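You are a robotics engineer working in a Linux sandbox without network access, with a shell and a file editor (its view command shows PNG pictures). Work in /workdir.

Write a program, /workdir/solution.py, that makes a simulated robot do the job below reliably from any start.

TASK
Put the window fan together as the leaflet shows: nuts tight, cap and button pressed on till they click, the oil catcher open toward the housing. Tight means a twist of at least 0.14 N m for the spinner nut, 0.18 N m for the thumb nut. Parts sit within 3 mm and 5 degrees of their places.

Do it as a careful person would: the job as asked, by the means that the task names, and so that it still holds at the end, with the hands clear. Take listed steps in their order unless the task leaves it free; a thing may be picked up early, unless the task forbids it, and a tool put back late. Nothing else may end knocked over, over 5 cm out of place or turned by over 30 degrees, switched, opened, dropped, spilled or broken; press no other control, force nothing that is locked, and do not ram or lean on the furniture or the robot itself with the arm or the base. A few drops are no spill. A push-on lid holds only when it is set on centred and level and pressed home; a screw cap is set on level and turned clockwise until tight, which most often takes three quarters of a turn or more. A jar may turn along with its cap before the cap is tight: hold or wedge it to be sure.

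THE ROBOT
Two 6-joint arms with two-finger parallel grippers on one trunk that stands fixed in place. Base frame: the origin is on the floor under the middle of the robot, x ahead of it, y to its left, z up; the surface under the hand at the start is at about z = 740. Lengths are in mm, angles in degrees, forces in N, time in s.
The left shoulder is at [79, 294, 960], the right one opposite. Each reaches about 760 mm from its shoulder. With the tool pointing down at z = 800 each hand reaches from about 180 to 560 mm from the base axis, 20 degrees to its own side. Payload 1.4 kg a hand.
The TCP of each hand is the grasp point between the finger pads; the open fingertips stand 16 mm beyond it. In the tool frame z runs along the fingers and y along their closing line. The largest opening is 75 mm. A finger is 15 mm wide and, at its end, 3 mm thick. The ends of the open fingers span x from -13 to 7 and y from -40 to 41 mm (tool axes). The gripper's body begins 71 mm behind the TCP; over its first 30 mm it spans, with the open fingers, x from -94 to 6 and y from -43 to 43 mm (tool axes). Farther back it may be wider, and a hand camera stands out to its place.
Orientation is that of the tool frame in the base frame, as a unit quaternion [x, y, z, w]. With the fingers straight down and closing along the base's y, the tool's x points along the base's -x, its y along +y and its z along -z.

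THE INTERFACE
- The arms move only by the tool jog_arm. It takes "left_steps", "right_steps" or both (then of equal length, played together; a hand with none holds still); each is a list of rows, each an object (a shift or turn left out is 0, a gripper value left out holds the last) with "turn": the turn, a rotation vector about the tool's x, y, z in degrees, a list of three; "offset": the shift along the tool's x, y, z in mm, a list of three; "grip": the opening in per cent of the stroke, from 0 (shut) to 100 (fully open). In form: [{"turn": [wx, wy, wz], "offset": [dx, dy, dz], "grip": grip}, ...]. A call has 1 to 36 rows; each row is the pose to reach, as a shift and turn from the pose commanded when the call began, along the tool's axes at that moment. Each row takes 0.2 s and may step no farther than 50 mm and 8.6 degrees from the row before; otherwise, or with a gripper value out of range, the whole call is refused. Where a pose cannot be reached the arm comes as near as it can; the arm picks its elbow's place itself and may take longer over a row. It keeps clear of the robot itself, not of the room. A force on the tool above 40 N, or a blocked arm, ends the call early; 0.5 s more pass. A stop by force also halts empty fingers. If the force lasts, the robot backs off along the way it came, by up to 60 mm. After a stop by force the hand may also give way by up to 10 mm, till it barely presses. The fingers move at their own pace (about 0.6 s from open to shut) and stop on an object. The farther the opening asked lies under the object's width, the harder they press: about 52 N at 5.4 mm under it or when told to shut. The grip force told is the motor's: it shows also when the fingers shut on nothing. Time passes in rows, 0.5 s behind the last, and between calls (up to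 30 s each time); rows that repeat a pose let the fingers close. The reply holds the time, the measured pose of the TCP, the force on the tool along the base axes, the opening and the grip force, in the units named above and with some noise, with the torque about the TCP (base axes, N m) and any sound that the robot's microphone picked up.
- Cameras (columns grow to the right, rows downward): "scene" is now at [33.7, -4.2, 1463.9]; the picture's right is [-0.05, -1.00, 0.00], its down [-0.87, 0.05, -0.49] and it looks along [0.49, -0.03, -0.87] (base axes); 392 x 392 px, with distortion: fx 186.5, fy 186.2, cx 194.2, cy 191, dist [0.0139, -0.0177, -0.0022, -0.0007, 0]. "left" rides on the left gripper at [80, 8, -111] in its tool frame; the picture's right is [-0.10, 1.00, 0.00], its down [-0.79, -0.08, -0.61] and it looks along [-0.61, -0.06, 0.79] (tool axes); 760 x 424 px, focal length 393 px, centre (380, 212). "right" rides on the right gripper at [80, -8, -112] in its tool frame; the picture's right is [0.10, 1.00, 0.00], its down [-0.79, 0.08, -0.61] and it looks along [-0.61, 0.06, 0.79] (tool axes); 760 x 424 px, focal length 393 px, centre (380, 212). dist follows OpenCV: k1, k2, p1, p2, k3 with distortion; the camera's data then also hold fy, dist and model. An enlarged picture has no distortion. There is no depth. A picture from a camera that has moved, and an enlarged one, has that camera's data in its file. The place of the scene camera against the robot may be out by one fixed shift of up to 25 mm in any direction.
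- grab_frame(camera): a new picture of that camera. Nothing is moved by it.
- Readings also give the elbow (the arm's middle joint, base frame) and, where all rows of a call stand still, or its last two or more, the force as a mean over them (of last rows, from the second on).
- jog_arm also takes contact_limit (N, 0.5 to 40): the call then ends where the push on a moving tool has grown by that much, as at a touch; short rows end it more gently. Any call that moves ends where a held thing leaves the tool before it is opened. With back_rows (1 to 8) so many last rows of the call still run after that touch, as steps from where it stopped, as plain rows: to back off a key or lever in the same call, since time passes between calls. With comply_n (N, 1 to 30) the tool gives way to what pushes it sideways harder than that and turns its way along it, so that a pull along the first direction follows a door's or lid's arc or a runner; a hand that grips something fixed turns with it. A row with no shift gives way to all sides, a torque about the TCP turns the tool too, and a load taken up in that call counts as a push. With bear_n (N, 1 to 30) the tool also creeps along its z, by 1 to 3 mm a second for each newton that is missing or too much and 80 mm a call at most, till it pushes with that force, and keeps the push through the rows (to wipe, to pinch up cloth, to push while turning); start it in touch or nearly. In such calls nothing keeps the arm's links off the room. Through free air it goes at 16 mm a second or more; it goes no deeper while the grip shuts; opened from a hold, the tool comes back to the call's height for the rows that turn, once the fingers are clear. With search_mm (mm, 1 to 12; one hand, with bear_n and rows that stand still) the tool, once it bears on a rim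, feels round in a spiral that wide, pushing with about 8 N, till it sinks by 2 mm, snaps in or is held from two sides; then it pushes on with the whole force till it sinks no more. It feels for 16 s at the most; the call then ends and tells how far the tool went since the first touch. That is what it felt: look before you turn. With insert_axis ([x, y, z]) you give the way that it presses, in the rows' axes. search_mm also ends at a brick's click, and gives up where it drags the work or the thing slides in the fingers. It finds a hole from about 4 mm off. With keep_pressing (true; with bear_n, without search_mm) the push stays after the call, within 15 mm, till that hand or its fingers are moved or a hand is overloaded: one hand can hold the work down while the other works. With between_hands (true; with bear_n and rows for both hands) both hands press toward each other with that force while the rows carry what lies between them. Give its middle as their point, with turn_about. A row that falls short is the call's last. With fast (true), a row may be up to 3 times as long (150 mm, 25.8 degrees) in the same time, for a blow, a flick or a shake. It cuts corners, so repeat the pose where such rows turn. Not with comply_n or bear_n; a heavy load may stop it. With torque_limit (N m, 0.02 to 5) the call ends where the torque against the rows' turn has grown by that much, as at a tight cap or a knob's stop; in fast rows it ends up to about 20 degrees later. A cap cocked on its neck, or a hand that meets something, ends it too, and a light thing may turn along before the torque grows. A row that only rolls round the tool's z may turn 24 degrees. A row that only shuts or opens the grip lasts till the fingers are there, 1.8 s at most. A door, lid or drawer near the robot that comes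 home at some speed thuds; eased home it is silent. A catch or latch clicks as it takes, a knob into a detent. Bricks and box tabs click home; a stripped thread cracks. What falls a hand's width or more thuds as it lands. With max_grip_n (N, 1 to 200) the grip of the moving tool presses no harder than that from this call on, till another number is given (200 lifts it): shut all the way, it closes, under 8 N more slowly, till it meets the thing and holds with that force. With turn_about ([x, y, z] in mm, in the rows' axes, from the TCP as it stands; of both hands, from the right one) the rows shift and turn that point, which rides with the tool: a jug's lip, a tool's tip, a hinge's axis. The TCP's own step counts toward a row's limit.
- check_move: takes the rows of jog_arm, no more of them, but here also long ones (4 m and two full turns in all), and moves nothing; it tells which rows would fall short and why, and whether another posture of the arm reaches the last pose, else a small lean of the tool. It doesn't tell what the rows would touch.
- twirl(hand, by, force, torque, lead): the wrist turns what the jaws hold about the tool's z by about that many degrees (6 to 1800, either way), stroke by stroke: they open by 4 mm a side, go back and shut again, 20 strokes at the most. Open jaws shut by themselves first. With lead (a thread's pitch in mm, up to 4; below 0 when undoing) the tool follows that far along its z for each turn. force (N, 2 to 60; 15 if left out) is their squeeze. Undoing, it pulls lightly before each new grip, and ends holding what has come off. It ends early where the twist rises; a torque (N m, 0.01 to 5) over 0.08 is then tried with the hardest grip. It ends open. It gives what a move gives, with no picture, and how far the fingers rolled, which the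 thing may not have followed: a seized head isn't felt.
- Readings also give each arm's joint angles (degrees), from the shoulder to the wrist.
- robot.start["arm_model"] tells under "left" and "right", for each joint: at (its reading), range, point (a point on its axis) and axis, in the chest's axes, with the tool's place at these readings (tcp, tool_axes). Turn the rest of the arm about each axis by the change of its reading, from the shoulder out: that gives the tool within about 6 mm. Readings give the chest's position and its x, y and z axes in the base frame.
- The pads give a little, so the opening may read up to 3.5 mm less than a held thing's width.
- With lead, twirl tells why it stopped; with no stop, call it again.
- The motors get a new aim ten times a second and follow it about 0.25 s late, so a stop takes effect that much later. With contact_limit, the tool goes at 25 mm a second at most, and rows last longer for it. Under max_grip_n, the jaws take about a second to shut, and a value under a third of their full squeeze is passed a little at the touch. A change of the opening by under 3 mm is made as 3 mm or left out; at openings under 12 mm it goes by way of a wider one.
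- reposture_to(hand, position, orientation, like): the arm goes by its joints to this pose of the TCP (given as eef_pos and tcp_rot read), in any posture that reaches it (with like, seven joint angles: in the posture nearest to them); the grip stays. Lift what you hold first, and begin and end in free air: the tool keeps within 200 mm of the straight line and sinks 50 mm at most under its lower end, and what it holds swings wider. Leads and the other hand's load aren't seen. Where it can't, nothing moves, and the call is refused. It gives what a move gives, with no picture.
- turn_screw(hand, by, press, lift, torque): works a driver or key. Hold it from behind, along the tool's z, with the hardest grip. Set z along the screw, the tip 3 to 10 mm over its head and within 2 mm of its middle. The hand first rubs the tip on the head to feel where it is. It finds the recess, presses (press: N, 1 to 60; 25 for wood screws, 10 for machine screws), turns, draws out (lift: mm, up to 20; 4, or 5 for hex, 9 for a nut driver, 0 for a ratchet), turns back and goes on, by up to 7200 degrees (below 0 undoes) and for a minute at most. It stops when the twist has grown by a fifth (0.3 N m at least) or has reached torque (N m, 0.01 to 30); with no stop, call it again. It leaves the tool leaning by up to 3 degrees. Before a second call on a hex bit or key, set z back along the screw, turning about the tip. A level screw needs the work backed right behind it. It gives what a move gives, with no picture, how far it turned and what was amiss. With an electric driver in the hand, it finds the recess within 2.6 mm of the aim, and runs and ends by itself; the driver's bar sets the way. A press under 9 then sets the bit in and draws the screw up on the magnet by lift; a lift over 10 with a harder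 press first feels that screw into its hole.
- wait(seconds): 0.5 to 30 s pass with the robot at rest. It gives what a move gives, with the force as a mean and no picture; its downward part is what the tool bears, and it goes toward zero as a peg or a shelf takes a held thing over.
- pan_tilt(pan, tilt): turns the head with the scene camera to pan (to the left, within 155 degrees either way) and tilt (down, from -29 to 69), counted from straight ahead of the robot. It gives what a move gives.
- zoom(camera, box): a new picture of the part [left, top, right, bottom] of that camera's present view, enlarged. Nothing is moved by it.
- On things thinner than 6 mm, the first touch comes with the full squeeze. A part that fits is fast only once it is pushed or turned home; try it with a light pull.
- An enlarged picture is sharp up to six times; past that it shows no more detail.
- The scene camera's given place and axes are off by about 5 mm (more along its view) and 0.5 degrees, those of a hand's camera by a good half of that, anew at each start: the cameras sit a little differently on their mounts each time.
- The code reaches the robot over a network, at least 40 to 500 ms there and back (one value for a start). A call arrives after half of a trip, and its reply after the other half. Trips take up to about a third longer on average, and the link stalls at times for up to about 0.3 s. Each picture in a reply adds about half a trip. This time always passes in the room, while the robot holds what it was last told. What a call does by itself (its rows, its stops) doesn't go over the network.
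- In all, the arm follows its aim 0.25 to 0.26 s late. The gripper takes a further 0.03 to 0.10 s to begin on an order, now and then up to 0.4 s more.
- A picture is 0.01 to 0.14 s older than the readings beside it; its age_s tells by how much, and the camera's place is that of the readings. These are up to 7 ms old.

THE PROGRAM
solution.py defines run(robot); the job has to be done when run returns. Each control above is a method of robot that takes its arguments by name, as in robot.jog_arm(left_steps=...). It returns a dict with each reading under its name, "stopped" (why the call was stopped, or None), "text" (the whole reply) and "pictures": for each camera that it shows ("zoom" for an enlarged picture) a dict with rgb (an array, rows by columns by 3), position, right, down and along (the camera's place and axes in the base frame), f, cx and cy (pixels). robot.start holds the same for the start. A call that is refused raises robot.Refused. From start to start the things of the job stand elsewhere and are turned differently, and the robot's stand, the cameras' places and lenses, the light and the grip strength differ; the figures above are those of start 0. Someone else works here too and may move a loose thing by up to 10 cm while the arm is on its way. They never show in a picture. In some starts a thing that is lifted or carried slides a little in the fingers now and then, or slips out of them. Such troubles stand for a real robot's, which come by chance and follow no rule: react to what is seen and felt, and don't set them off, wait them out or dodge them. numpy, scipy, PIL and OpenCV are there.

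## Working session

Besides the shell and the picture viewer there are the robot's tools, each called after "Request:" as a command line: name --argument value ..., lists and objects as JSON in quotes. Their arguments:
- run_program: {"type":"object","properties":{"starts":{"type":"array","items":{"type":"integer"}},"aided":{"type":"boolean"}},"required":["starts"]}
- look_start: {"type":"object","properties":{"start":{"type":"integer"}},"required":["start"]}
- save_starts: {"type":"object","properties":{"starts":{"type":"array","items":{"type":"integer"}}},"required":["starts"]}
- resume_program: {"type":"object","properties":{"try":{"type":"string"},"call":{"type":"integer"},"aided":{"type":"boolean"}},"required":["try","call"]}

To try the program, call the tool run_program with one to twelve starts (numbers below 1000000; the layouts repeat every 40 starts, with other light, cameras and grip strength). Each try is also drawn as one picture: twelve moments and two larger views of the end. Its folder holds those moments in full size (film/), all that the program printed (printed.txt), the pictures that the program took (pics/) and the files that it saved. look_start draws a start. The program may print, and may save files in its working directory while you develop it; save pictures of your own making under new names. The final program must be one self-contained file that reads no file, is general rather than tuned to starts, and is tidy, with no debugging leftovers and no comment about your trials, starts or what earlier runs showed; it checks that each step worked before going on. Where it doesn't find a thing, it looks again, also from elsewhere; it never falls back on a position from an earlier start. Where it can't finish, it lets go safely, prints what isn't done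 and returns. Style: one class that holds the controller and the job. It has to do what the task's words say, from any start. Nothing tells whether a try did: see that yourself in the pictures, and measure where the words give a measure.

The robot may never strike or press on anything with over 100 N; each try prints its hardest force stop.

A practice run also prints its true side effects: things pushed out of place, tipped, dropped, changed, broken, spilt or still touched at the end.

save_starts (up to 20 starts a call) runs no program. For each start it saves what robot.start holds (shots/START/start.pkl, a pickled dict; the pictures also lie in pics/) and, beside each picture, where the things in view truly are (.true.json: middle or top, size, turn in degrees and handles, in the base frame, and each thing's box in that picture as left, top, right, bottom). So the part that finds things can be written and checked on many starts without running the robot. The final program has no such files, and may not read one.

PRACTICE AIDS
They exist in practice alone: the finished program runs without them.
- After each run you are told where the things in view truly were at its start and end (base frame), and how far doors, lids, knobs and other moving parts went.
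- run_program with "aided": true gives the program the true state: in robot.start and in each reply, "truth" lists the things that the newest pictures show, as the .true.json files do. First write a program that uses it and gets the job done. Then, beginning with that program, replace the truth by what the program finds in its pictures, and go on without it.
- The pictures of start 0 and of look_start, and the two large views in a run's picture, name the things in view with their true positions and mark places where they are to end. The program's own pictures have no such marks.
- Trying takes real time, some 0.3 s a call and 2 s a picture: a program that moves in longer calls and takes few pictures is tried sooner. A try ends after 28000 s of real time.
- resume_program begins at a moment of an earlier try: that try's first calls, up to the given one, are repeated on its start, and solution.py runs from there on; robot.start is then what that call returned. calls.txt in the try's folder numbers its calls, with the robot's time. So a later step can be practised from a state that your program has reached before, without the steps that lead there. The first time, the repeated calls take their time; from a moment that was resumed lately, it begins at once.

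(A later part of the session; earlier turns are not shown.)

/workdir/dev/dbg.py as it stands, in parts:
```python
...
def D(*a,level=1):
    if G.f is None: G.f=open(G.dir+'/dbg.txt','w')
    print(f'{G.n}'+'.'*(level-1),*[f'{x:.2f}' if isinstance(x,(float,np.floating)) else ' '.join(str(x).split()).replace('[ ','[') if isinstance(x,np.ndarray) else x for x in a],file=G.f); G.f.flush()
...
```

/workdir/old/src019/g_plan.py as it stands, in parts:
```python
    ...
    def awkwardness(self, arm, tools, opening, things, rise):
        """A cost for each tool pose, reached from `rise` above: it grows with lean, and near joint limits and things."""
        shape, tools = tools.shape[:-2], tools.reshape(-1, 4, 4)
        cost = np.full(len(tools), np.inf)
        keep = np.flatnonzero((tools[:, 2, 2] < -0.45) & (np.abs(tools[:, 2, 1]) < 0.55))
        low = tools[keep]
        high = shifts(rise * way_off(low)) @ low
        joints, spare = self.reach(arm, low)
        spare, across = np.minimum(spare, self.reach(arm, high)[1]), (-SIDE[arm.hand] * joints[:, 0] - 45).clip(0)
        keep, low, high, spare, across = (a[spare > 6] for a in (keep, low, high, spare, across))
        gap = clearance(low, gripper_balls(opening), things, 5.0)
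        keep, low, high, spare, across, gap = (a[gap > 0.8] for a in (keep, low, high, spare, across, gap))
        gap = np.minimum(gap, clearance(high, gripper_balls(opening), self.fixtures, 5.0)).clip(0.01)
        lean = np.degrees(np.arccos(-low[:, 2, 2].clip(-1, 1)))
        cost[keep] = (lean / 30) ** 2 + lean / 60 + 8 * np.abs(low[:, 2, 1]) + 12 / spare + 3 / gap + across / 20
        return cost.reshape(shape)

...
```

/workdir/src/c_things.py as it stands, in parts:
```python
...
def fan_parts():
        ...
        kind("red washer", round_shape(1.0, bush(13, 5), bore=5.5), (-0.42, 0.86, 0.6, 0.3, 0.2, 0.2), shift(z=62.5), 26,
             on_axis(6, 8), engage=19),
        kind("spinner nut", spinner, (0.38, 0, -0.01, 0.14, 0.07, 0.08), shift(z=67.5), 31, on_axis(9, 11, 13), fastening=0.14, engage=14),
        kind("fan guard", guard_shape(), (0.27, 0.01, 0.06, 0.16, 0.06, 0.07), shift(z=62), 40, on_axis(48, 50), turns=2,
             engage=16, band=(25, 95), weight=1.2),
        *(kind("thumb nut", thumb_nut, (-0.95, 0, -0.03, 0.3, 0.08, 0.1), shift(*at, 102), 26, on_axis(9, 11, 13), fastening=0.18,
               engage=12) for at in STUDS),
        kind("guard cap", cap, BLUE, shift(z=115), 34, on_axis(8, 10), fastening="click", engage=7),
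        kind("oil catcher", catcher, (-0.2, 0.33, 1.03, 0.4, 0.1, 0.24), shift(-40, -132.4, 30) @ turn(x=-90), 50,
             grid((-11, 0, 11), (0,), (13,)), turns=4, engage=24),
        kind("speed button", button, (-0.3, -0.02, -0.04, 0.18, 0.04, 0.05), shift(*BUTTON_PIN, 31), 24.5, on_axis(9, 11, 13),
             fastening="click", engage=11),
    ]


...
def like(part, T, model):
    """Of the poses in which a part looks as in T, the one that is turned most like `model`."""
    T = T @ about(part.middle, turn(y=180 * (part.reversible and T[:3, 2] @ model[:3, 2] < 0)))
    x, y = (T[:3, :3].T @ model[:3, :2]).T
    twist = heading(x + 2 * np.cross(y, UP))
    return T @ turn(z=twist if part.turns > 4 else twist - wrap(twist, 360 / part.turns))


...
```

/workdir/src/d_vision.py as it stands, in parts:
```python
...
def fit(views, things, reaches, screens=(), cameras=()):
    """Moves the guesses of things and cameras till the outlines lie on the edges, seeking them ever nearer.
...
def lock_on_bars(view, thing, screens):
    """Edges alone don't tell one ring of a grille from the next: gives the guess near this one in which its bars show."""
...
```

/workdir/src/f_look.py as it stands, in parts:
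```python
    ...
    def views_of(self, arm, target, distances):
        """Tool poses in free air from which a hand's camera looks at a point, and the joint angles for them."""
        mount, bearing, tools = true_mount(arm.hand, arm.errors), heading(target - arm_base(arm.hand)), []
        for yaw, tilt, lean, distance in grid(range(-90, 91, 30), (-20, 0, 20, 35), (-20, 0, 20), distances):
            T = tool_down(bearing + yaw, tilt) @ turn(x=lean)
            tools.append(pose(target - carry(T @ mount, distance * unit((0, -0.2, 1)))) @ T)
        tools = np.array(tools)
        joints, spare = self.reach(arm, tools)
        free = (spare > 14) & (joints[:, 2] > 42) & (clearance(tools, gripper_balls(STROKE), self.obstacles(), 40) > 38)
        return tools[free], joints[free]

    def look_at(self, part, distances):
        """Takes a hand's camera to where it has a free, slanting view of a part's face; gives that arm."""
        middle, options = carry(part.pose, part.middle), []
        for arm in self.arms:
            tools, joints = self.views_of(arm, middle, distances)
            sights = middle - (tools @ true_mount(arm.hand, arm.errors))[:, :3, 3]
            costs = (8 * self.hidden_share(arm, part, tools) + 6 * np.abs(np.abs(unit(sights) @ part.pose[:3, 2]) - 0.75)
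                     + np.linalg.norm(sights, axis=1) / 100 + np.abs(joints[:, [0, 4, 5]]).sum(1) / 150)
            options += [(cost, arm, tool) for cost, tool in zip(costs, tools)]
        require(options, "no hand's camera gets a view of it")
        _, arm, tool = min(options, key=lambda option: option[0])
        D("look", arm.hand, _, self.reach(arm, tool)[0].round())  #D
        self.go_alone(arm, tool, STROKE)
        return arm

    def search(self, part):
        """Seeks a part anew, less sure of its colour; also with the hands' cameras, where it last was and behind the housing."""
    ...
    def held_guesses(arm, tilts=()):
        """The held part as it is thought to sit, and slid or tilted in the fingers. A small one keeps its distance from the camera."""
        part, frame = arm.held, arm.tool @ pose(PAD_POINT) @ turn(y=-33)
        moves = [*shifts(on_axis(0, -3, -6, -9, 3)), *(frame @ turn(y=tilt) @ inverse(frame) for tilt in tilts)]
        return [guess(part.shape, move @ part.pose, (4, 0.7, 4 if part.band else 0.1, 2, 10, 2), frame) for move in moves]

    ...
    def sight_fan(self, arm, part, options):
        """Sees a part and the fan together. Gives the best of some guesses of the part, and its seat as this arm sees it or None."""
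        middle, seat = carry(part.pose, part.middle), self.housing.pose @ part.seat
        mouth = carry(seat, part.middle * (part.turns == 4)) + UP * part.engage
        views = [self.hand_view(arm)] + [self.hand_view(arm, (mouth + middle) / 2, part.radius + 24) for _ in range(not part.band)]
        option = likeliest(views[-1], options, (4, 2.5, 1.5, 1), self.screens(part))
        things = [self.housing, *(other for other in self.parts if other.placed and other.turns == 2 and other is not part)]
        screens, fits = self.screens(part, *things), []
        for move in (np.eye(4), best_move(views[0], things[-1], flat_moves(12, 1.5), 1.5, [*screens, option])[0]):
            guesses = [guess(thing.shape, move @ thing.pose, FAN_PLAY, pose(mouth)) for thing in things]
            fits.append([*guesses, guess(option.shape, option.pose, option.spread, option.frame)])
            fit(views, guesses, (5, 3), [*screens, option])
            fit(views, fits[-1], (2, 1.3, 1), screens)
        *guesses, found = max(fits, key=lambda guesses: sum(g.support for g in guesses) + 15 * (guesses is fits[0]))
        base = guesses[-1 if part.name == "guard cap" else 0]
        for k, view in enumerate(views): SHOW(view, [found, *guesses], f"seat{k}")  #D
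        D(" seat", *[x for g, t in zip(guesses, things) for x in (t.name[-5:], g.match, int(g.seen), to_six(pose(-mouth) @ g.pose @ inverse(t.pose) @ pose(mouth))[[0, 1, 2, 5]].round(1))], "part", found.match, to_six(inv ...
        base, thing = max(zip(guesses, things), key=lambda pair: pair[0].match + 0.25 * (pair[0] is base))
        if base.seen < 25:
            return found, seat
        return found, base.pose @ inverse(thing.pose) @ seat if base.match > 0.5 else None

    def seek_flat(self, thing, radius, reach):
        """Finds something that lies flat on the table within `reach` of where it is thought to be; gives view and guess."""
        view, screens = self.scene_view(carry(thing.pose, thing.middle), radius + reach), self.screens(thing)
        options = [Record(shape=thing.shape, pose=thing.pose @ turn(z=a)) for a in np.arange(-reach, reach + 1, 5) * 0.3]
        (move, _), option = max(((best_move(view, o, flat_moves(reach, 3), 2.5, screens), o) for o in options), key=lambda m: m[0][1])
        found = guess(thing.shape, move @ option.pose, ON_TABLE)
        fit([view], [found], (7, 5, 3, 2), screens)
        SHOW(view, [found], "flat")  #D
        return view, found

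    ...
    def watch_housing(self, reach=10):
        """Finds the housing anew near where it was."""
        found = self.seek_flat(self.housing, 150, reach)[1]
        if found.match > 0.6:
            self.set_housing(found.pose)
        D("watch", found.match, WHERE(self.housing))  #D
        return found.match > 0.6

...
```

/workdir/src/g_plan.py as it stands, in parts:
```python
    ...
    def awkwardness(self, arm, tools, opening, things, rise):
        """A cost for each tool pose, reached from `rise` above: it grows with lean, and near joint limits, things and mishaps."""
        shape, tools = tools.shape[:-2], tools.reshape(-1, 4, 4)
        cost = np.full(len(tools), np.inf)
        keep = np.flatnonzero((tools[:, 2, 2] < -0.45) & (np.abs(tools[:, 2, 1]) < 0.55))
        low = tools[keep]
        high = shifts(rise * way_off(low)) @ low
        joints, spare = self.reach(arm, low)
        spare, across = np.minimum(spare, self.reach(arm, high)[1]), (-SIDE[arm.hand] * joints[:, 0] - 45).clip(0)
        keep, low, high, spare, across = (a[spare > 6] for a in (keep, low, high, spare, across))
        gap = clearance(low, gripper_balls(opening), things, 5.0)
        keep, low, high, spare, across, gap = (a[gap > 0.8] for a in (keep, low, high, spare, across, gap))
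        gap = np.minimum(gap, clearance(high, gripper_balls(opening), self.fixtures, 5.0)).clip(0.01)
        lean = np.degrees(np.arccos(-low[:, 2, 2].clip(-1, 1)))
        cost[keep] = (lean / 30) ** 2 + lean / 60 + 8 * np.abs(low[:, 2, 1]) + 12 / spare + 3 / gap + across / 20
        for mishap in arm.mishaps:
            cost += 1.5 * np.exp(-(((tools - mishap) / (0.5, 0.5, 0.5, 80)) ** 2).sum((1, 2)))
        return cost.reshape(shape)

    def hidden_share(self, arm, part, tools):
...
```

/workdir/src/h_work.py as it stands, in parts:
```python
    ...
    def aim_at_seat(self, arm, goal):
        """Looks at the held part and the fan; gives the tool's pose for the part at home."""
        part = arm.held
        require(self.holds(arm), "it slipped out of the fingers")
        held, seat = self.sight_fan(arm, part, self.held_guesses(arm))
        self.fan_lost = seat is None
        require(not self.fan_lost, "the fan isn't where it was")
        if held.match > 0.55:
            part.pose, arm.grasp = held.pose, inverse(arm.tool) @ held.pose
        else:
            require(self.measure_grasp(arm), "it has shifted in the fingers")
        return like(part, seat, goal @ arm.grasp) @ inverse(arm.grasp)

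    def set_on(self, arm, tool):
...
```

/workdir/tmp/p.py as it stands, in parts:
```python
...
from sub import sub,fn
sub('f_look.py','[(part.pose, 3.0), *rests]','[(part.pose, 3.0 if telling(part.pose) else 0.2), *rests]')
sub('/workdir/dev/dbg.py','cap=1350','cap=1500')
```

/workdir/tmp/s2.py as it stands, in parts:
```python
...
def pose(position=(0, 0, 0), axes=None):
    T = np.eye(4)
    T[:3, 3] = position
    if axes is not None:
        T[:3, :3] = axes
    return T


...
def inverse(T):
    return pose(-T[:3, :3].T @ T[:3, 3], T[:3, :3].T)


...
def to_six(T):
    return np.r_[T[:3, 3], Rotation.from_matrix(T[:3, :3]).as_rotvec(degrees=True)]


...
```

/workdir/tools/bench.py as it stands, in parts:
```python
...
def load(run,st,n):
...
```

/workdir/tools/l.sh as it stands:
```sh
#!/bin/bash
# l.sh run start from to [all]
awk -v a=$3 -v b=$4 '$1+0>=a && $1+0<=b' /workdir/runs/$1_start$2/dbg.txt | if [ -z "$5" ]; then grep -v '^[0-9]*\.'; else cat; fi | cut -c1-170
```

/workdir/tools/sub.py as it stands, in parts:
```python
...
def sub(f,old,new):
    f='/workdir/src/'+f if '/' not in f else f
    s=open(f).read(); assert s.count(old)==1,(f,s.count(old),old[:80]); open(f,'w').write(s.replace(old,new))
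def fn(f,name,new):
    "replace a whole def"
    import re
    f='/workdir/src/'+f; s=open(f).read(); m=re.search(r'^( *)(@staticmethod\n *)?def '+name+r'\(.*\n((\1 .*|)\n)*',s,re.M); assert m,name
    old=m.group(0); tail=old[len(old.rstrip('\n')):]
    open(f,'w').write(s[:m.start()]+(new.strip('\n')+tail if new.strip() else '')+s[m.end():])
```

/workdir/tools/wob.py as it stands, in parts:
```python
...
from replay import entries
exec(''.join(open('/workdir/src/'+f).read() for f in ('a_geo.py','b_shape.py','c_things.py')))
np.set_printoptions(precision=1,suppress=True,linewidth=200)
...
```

View /workdir/tmp/m.png

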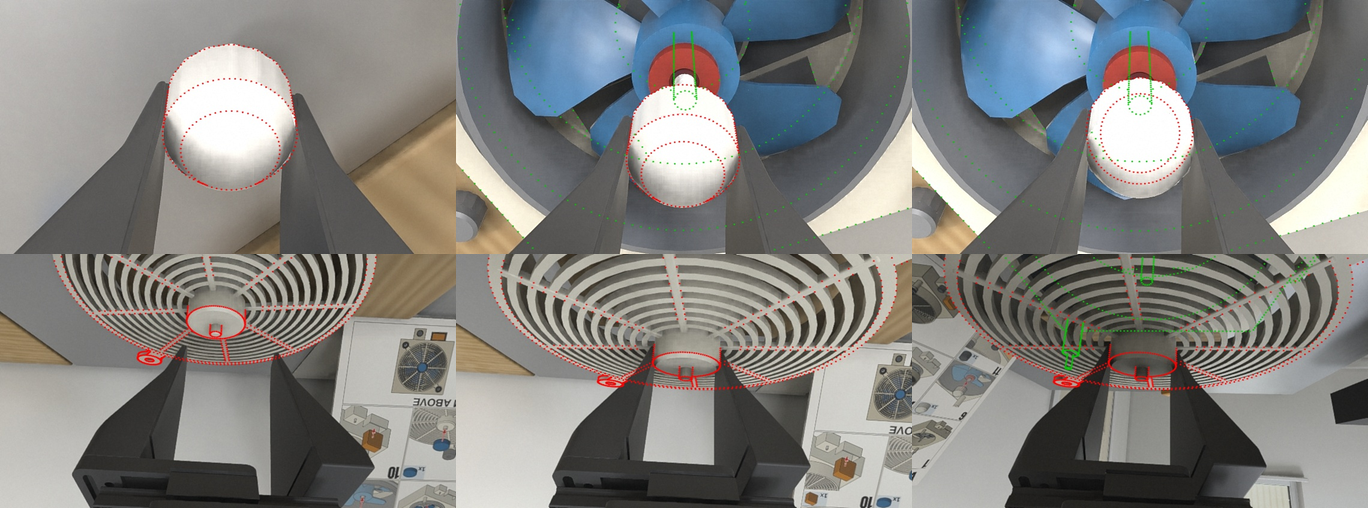

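```bash
cd /workdir && tools/l.sh 021 52 476 625 all | cut -c1-120| grep -v "watch\|options\|free" | sed -E 's/guard 0.*part/part/' | awk '/settle/{s=$0;next} {if(s&&/lower/)print s; s=""; print}'
```

```text
476  seat using 0.83 58 [0. -0.4 -0.1 -0. ] part 0.92 [-0. -0. 0. 0.1 0.1 -0.2]
481.   settle [0.4 0.4 3.5] [-0. 0.17 0.37 -0.25 0.05 -0.04]
482   lower 13.50 17.38 [-0.3 -1. 17.4 -0.2 -0.1 -0.1] 
483   lower 8.50 10.96 [-0.2 -3. 11. -0.6 -0.2 -0.1] 
484   lower 6 10.77 [-0.1 -3. 10.8 -0.9 -0.2 -0.2] 
485   lower 4 11.18 [0. -3.5 11.2 -1. -0.3 -0.3] 
487   jiggle 11.55 [-1.1 -4.2 11.6 -1. -0.3 -0.2] 
494  seat using 0.81 52 [-0.5 -0. 0. -0. ] part 0.90 [-0.1 -0. 0. 0. 0.1 -0. ]
498.   settle [-0.6 0.5 -0.2] [-0. 0.69 -1.5 1.13 0.2 -0.05]
499   lower 9.80 13.76 [1. -1.1 13.8 -0.5 -0.4 -0.2] 
500   lower 6 13.83 [1. -1.2 13.8 -0.6 -0.4 -0.2] 
502   jiggle 16.62 [1.1 -4.2 16.7 -1.3 -0.3 0. ] 
505  seat using 0.86 57 [-1.1 0.2 -0.7 -0.1] part 0.91 [0. 0. 0. 0. -0. 0.]
510.   settle [0.9 0.6 0.3] [-0.04 -0.05 0.07 0.23 -0.09 0. ]
511   lower 10.28 14.94 [-0.3 -1. 14.9 -0.3 0. -0.1] 
512   lower 6 11.19 [-0.3 -1. 11.2 -0.3 0. -0.1] 
513   lower 4 10.67 [0. -2.4 10.7 -0.6 -0.1 -0. ] 
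515   jiggle 12.58 [1.7 -1.8 12.6 -1. -0.5 0.3] 
518  seat using 0.88 56 [-1. -0.3 -0.6 -0. ] part 0.92 [-0. 0. 0. -0. -0. 0.]
521.   settle [0.5 0.5 0.7] [-0.09 -0.09 0.31 -0.1 -0.25 -0.02]
522   lower 10.68 14.18 [-0.3 -0.4 14.2 -0. 0.2 -0.1] 
523   lower 6 10.95 [-0.1 -3.7 11. -0.8 -0.3 -0.1] 
524   lower 4 10.75 [-0.1 -3.7 10.8 -0.8 -0.3 -0.1] 
526   jiggle 10.95 [-0.1 -3.8 11. -0.9 -0.4 -0.1] 
529  seat using 0.83 56 [-1.2 -0.2 -0.8 -0. ] part 0.92 [-0.1 0. 0. 0. 0.4 -0. ]
533.   settle [-0. -0.9 -0.4] [0.11 -0.05 0.04 -0.12 0.14 0.04]
534   lower 9.57 11.91 [-0. 2.2 11.9 0.2 0.2 -0.2] 
535   lower 6 11.80 [0.3 1.5 11.8 -0.1 0.2 -0.1] 
537   jiggle 11.46 [0.5 1.2 11.5 -0.4 0.2 -0.1] 
539   jiggle 11.31 [1.6 0.6 11.3 -0.6 -0.1 0.1] 
541   jiggle 8.64 [0.3 8.1 8.6 1.4 0.3 -0.3] 
541   on 8.64 8.06 
547  seat using 0.76 56 [-0.7 -0.1 -0.4 -0. ] part 0.91 [-0.1 0. 0. 0. -0.6 -0.1]
549.   settle [0.2 0.2 1.6] [0. 0.5 -0.73 0.59 0.04 -0.09]
550   lower 11.58 12.92 [0.2 -0.4 12.9 -0.1 -0.1 -0. ] 
551   lower 6.58 10.91 [0.2 -0.7 10.9 -0.1 -0.1 -0. ] 
552   lower 4.58 11.41 [0.1 -0.8 11.4 -0.1 -0.1 -0. ] 
554   jiggle 10.75 [0.9 -4.9 10.8 -1.1 -0.4 0.1] 
555   lower 3.91 10.90 [0.6 -3.1 10.9 -0.7 -0.3 0.2] 
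558  seat using 0.83 59 [-0.8 -0.3 -1. -0. ] part 0.91 [-0. -0. 0. -0. 0. 0.]
563.   settle [-2. -1.2 -2.2] [0.01 0.06 -0.42 -0.16 -0.07 -0.13]
564   lower 7.84 12.62 [-0.4 1.2 12.6 -0.1 0. -0.1] 
565   lower 5.84 12.32 [-0.3 0.4 12.3 -0.3 -0. -0.1] 
567   jiggle 13.24 [0.1 1.1 13.3 -0.5 -0.2 -0. ] 
569   jiggle 17.04 [0.3 -3.6 17.1 -1.3 -0.2 -0.1] 
572  seat using 0.85 56 [-0.9 -0. -1.1 -0. ] part 0.90 [-0. 0. -0. -0. -0. 0.]
577.   settle [0.3 -0.6 -2.3] [0.11 -0.19 -0.12 0.19 0.14 -0.09]
578   lower 7.72 11.79 [-0.3 -2.3 11.8 -0.9 -0.3 -0.1] 
579   lower 5.72 12.33 [-0.3 -2.4 12.4 -0.8 -0.3 -0.1] 
581   jiggle 11.59 [0.6 -2.8 11.6 -0.9 -0.5 0.2] 
582   lower 4.83 12.15 [-0. -3.6 12.2 -0.9 -0.6 0. ] 
582 TROUBLE it doesn't go on
591 plan thumb nut 11.46 direct 11.46 pick 1.20 place 7.89 True
591   way right [0. 0. 9.] 35 [-9. 38. 110. 0. 16. 26.] [26. 60. 45. 44. -20. -29.]
594 inspect thumb nut 0.99 [ 498.7 -391.3 759.8] tilt 0 dir 54 yaw -0.4
597  gripped 26.00 [0.8 -0.5 0.6 0. 0.2 0. ]
599 held thumb nut 0.95 [0.11 0.14 1.34 -0.05 -0.35 0.12] 26.00
605  seat using 0.87 53 [-1. -0. -0.9 -0.2] part 0.89 [-0. 0. 0. -0. -0. 0.1]
611  seat using 0.71 59 [-0.7 0.8 1.1 0. ] part 0.91 [0. -0. 0. 0.1 0.1 -0.1]
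616.   settle [0.9 0.1 0.8] [0.08 -0.11 0.31 -0.03 0.11 -0.13]
617   lower 10.78 14.83 [-1. -0.7 14.8 0. 0.1 -0.2] 
618   lower 6 3.35 [-1.1 -0.6 3.3 -0.1 0.1 0.1] 
620   on 3.04 0.77 
625  seat using 0.91 26 [-0.4 0.3 -0.4 0.1] part 0.97 [-0.1 -0.6 0.8 -0.2 -0.1 0. ]
625  gap [0. -0.2 4.7] 0.26 
625 stroke right 11 45.00
```

```bash
cd /workdir/tools && cat > v5.py <<'E'
import bench
from bench import *
def likeliest(view, options, reaches, screens):
    for option in options:
        fit([view], [option], reaches, screens); print('   ',round(option.support,1),round(option.match,2),round(option.seen),option.step.round(1))
    return options[0]
bench.likeliest=likeliest
for run,st,n in (('021',51,299),('021',51,296),('019',28,269)):
    s=load(run,st,n); arm=[a for a in s.arms if a.held][0]; s.sight_fan(arm,arm.held,s.held_guesses(arm))
E
python3 v5.py; cd ..; python3 - <<'E'
# how far did held parts move between looks?
import glob,re,numpy as np
for f in sorted(glob.glob('/workdir/runs/0[12]*_start*/dbg.txt')):
    if f.split('/')[3]<'017': continue
    L=[l for l in open(f) if not re.match(r'\d+\.',l)]; name=None
    for k,l in enumerate(L):
        m=re.match(r'\d+ held (\w+ \w+)',l)
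        if m: name=m[1]
        if '  seat ' in l and ' gap' not in L[k+1] and name:
            m=re.search(r'part (\S+) \[(.*?)\]',l); v=np.array(m[2].split(),float)
            if np.linalg.norm(v[:3])>3 or np.linalg.norm(v[3:])>7: print(f.split('/')[3],l.split()[0],name,m[1],v)
E
```

```text
    17.6 0.62 93 [ 0.   0.1 -0.   0.9 -0.9 -0.6]
    12.0 0.5 88 [-1.4 -0.1 -0.  -0.7  2.1  0.5]
    21.5 0.67 94 [  1.8  -0.2  -0.   -1.1 -27.9   0.1]
    18.9 0.62 97 [  1.8  -0.1  -0.   -0.9 -28.    0.1]
    21.3 0.57 105 [ 1.4 -0.3  0.   0.1 -2.2 -0.1]
299  seat using 0.85 249 [-0.8 -0. -0.9 -0. ] part 0.72 [0. 0. -0.1 0.6 -0.2 -0.5]
    23.1 0.79 92 [-0.  -0.  -0.  -0.4  0.8  0.3]
    17.4 0.7 94 [-1.4 -0.  -0.  -0.4  1.3  0.3]
    19.1 0.68 97 [  1.7  -0.3   0.    0.1 -27.8  -0. ]
    13.7 0.58 100 [  1.8  -0.1  -0.   -0.8 -27.    0.1]
    24.1 0.79 95 [ 1.5 -0.3  0.  -0.2  0.6  0.2]
296  seat using 0.86 273 [-0.6 0.1 -0.8 0. ] part 0.73 [-0. -0. -0. -0.6 1. 0.3]
    32.6 1.0 54 [ 0.  -0.1  0.  -0.   0.3 -0. ]
    20.1 0.91 66 [ 2.4 -0.6  0.  -0.4  2.9 -0.1]
    20.1 0.89 66 [-0.6 -0.7  0.  -0.4  2.9 -0.1]
    18.0 0.6 64 [ 1.5 -0.1  0.  -0.1  4.2  0.6]
    46.4 0.76 92 [-2.   0.  -0.   0.   0.  -0.1]
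269  seat using 0.87 192 [-2. -1.6 -1. -0.3] part 1.00 [0. -0. 0. 0. 0.4 -0.1]
017_start15 929 oil catcher 0.97 [ 6.7 -0.1  4.3  0.9 -6.1  0.6]
017_start4 868 oil catcher 0.98 [-2.5  0.1 -0.1  0.5  9.1  0.1]
018_start12 770 oil catcher 1.00 [-2.5  0.  -1.2  0.4  7.1 -0.4]
018_start14 924 oil catcher 1.00 [-2.8  0.1 -1.1  0.1  7.9 -0.9]
018_start15 322 red washer 0.75 [-5.  -0.1 -0.1 -0.  -0.1 -0.1]
018_start16 813 oil catcher 0.87 [ 0.6 -1.4 -2.8 -0.2  1.2  0. ]
018_start18 474 thumb nut 0.41 [-12.3  -6.9  -9.4   1.    3.2   0.1]
018_start18 477 thumb nut 0.40 [-12.1  -8.2   0.5   1.7   0.7   0.1]
018_start42 939 oil catcher 0.92 [ 4.9 -0.1  2.4  0.9  9.  -0.6]
018_start48 1049 oil catcher 0.89 [ 6.5 -0.   3.7 -0.2  8.3 -0.3]
018_start50 387 thumb nut 0.85 [ 1.5 -0.1  2.6  0.5 -0.5 -0.3]
018_start50 701 oil catcher 0.79 [ 2.  -0.4  2.2 -1.5 -1.7  0.2]
019_start20 683 thumb nut 0.88 [ 1.5 -0.   2.6  0.6  0.6 -0.4]
019_start21 946 oil catcher 1.00 [-3.6 -0.1 -1.2  1.3 11.3 -0.7]
019_start26 515 fan guard 0.69 [ 6.4 -0.2 -1.1 -0.1  0.6  0.5]
019_start26 542 fan guard 0.75 [-2.3  0.2 -3.7  0.5  0.9  0.9]
019_start26 555 fan guard 0.79 [-0.2 -0.6 -8.  -1.5  0.6  0.3]
019_start26 605 fan guard 0.87 [-2.2  0.4  6.2  0.1 -1.1  0.1]
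019_start28 270 red washer 0.77 [-4.9  0.1 -0.1  0.   0.  -0.1]
019_start28 292 red washer 1.00 [ 5.  -0.1  0.1 -0.   0.3  0. ]
019_start28 302 red washer 0.76 [-5.   0.  -0.1  0.  -0.3 -0. ]
019_start28 330 red washer 1.00 [5.  0.1 0.2 0.1 0.3 0.1]
019_start28 621 thumb nut 0.87 [ 2.5 -0.   2.2  0.4 -0.2 -0.3]
020_start63 713 thumb nut 0.88 [ 2.8  0.   2.  -0.1 -0.2  0. ]
021_start43 844 oil catcher 1.00 [-2.3 -0.1 -1.3  0.6  7.2 -0.4]
021_start51 300 spinner nut 0.66 [  2.3  -0.1   6.   -1.6 -29.    0.3]
021_start51 843 oil catcher 1.00 [-2.5 -0.1 -1.2  0.7  8.4 -0.7]
021_start54 464 fan guard 0.85 [ 3.6  0.   2.2  0.8 -0.1  0.4]
021_start56 1020 guard cap 0.94 [-1.   0.1  2.8  0.2 11.9 -0. ]
```

```bash
cd /workdir && python3 - <<'E'
import sys,re; sys.path.insert(0,'/workdir/tools')
from sub import sub, fn
fn('d_vision.py','likeliest','''
def likeliest(view, options, reaches, screens):
    """Fits some guesses of a thing one by one; gives the first, unless another is clearly better."""
    merits = []
    for option in options:
        fit([view], [option], reaches, screens)
        merits.append(max(option.support, 1) * option.match / (12 + ((option.step / option.spread) ** 2).sum()))
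    merits[0] *= 1.15
    return lock_on_bars(view, options[np.argmax(merits)], screens)
''')
sub('c_things.py','(-0.2, 0.33, 1.03, 0.4, 0.1, 0.24)','(-0.15, 0.3, 1.0, 0.4, 0.11, 0.25)')
sub('g_plan.py','''        for mishap in arm.mishaps:
            cost += 1.5 * np.exp(-(((tools - mishap) / (0.5, 0.5, 0.5, 80)) ** 2).sum((1, 2)))
        return cost.reshape(shape)
''','''        return (cost + self.wariness(arm, tools)).reshape(shape)

    @staticmethod
    def wariness(arm, tools):
        """A cost for tool poses like those in which the present step has met with trouble."""
        return sum(1.5 * np.exp(-(((tools - mishap) / (0.5, 0.5, 0.5, 80)) ** 2).sum((1, 2))) for mishap in arm.mishaps)
''')
sub('g_plan.py','near joint limits, things and mishaps.','near joint limits and things.')
sub('f_look.py','''np.abs(joints[:, [0, 4, 5]]).sum(1) / 150)''','''np.abs(joints[:, [0, 4, 5]]).sum(1) / 150 + self.wariness(arm, tools))''')
sub('f_look.py','''free = (spare > 14) & (joints[:, 2] > 42) &''','''free = (spare > 14) & (joints[:, 1:3] > (-22, 42)).all(1) &''')
sub('f_look.py','''        if base.seen < 25:
            return found, seat
''','''        found.hides_fan = base.seen < 25
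        if found.hides_fan:
            return found, seat
''')
sub('f_look.py','''    def seek_flat(self''','''    def seat_from_above(self, part):
        """The seat of a large held part as its arm would see it, by what the scene camera shows of both."""
        self.watch_housing()
        found = self.seek_flat(part, 1.3 * part.radius, 6)[1]
        D(" above", found.match, found.seen, to_six(pose(-part.pose[:3, 3]) @ part.pose @ inverse(found.pose) @ pose(part.pose[:3, 3])).round(1))  #D
        return part.pose @ inverse(found.pose if found.match > 0.6 else part.pose) @ self.housing.pose @ part.seat

    def seek_flat(self''')
sub('h_work.py','''        return like(part, seat, goal @ arm.grasp) @ inverse(arm.grasp)
''','''        if part.turns == 2 and not held.hides_fan: self.seat_from_above(part)  #D
        if part.band and held.hides_fan:
            seat = self.seat_from_above(part)
        return like(part, seat, goal @ arm.grasp) @ inverse(arm.grasp)
''')
E
tools/build.sh; grep -h "look " runs/0{19,20,21}*/dbg.txt | awk '{print $6}' | sort -n | head -8 | tr '\n' ' '; cd tools; cat t_held.py | head -20; cat dry.py | head -30
```

```text
2098 solution.py
-33. -33. -25. -25. -25. -15. -11. -10. # offline: measure_grasp on logged picks; error against truth at the seat, along / across the sight
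from bench import *
import re,io
run=sys.argv[1]; out={}; G.f=io.StringIO(); G.show=False; t0=time.time()
for st in sys.argv[2:]:
    d=f'/workdir/runs/{run}_start{st}'; S=list(snaps(d)); L=open(d+'/dbg.txt').read().split('\n'); pick=None
    for l in L:
        m=re.match(r'(\d+)\.? +(\w+)',l)
        if not m: continue
        n,w=int(m[1]),m[2]
        if w=='gripped': pick=[n]
        if pick and w=='held' and len(pick)==1: pick.append(n)
        if pick and w=='seat': last=n
        if pick and w=='lower' and len(pick)==2:
            q2=[q for q in S if q['n']<=last][-1]; k=[bool(a['held']) for a in q2['arms']].index(True); a=q2['arms'][k]
            s=load(run,st,pick[1]); arm=s.arms[k]; part=arm.held; ok=s.measure_grasp(arm); g1=arm.grasp
            s=load(run,st,last-(not part.band)); arm=s.arms[k]; part=arm.held; arm.grasp=g1; part.pose=arm.tool@g1
            f,seat=s.sight_fan(arm,part,s.held_guesses(arm)); g2=inverse(arm.tool)@f.pose
            h=q2['truth']['window fan housing'][0]; H=pose((*h['centre'][:2],745))@turn(z=h['yaw'])@shift(y=21)
            cs=[carry(inverse(a['tool'])@q2['housing']@inverse(H),np.array(t['centre'])) for t in q2['truth'][part.name]]; c=min(cs,key=np.linalg.norm)
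# planner dry run on the true layouts: dry.py starts...
import sys; sys.path.insert(0,'/workdir/tools')
from bench import *
def setup(st,hx=470):
    L=pickle.load(open(f'runs/008_start{st}/log.pkl','rb')); tr=[l for l in L if l[0]=='grab_frame'][0][2]['truth']
    s=FanAssembly(Record(start=L[3][2])); used=[]
    for p in s.parts:
        t=[t for t in tr if t['name']==p.name and not any(t is u for u in used)][0]; used.append(t)
        p.pose=pose(t['centre'])@turn(z=t['yaw'])@turn(x=-90+t['tilt']*(-1 if st==13 else 1) if p.turns==4 else t['tilt'] if t['tilt']>80 else 0)@pose(-p.middle)
    w=s.parts[3].pose[:3,3]; bs=add_box(new_shape(6.0),(*-BOARD_HALF,0),(*BOARD_HALF,10),1.0)
    s.boards=[Record(shape=bs,pose=shift(w[0]-110,w[1]+105-k,740),home=shift(w[0]-110,w[1]+105-k,740)) for k in (0,570)]
    s.fixtures.append(Record(shape=add_solid(new_shape(),corners((175,-225,0),(315,225,330))),pose=between(s.boards[0].pose,s.boards[1].pose,.5)))
    s.housing.pose=shift(z=745)@turn(z=tr[0]['yaw']); s.housing.pose[:2,3]=hx if tr[0]['yaw']<0 else 350,w[1]-180
    s.chart=Record(hues=np.zeros(CHART_SIZE+(3,)),eye=np.array([34,0,1464.]))
    return s
if __name__=='__main__':
  import bench
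  for st in map(int,sys.argv[2:]):
    s=setup(st,float(sys.argv[1])); print(st,end=': ')
    for p in s.parts:
        t0=time.time(); rec=[]; bench.D=lambda *a,**k:rec.append(a)
        try: pl=s.plan(p)
        except RuntimeError: pl=None
        a=rec[0]
        print(f"{p.name.split()[-1][:2]}{a[2]:.0f}({a[6]:.0f},{a[8]:.0f}){'' if a[9] else 'R'}"+(f"{rec[1][1][0]}{rec[1][3]}" if pl else '')+(f' {time.time()-t0:.0f}s' if time.time()-t0>4 else ''),end=' ')
        p.pose=s.housing.pose@p.seat; p.placed=True
        if isinstance(p.fastening,float): arm,k=s.stroke_for(p); print(f'[{len(k)},{angle(k[0][:3,2],-UP):.0f}]',end=' ')
    print()
```

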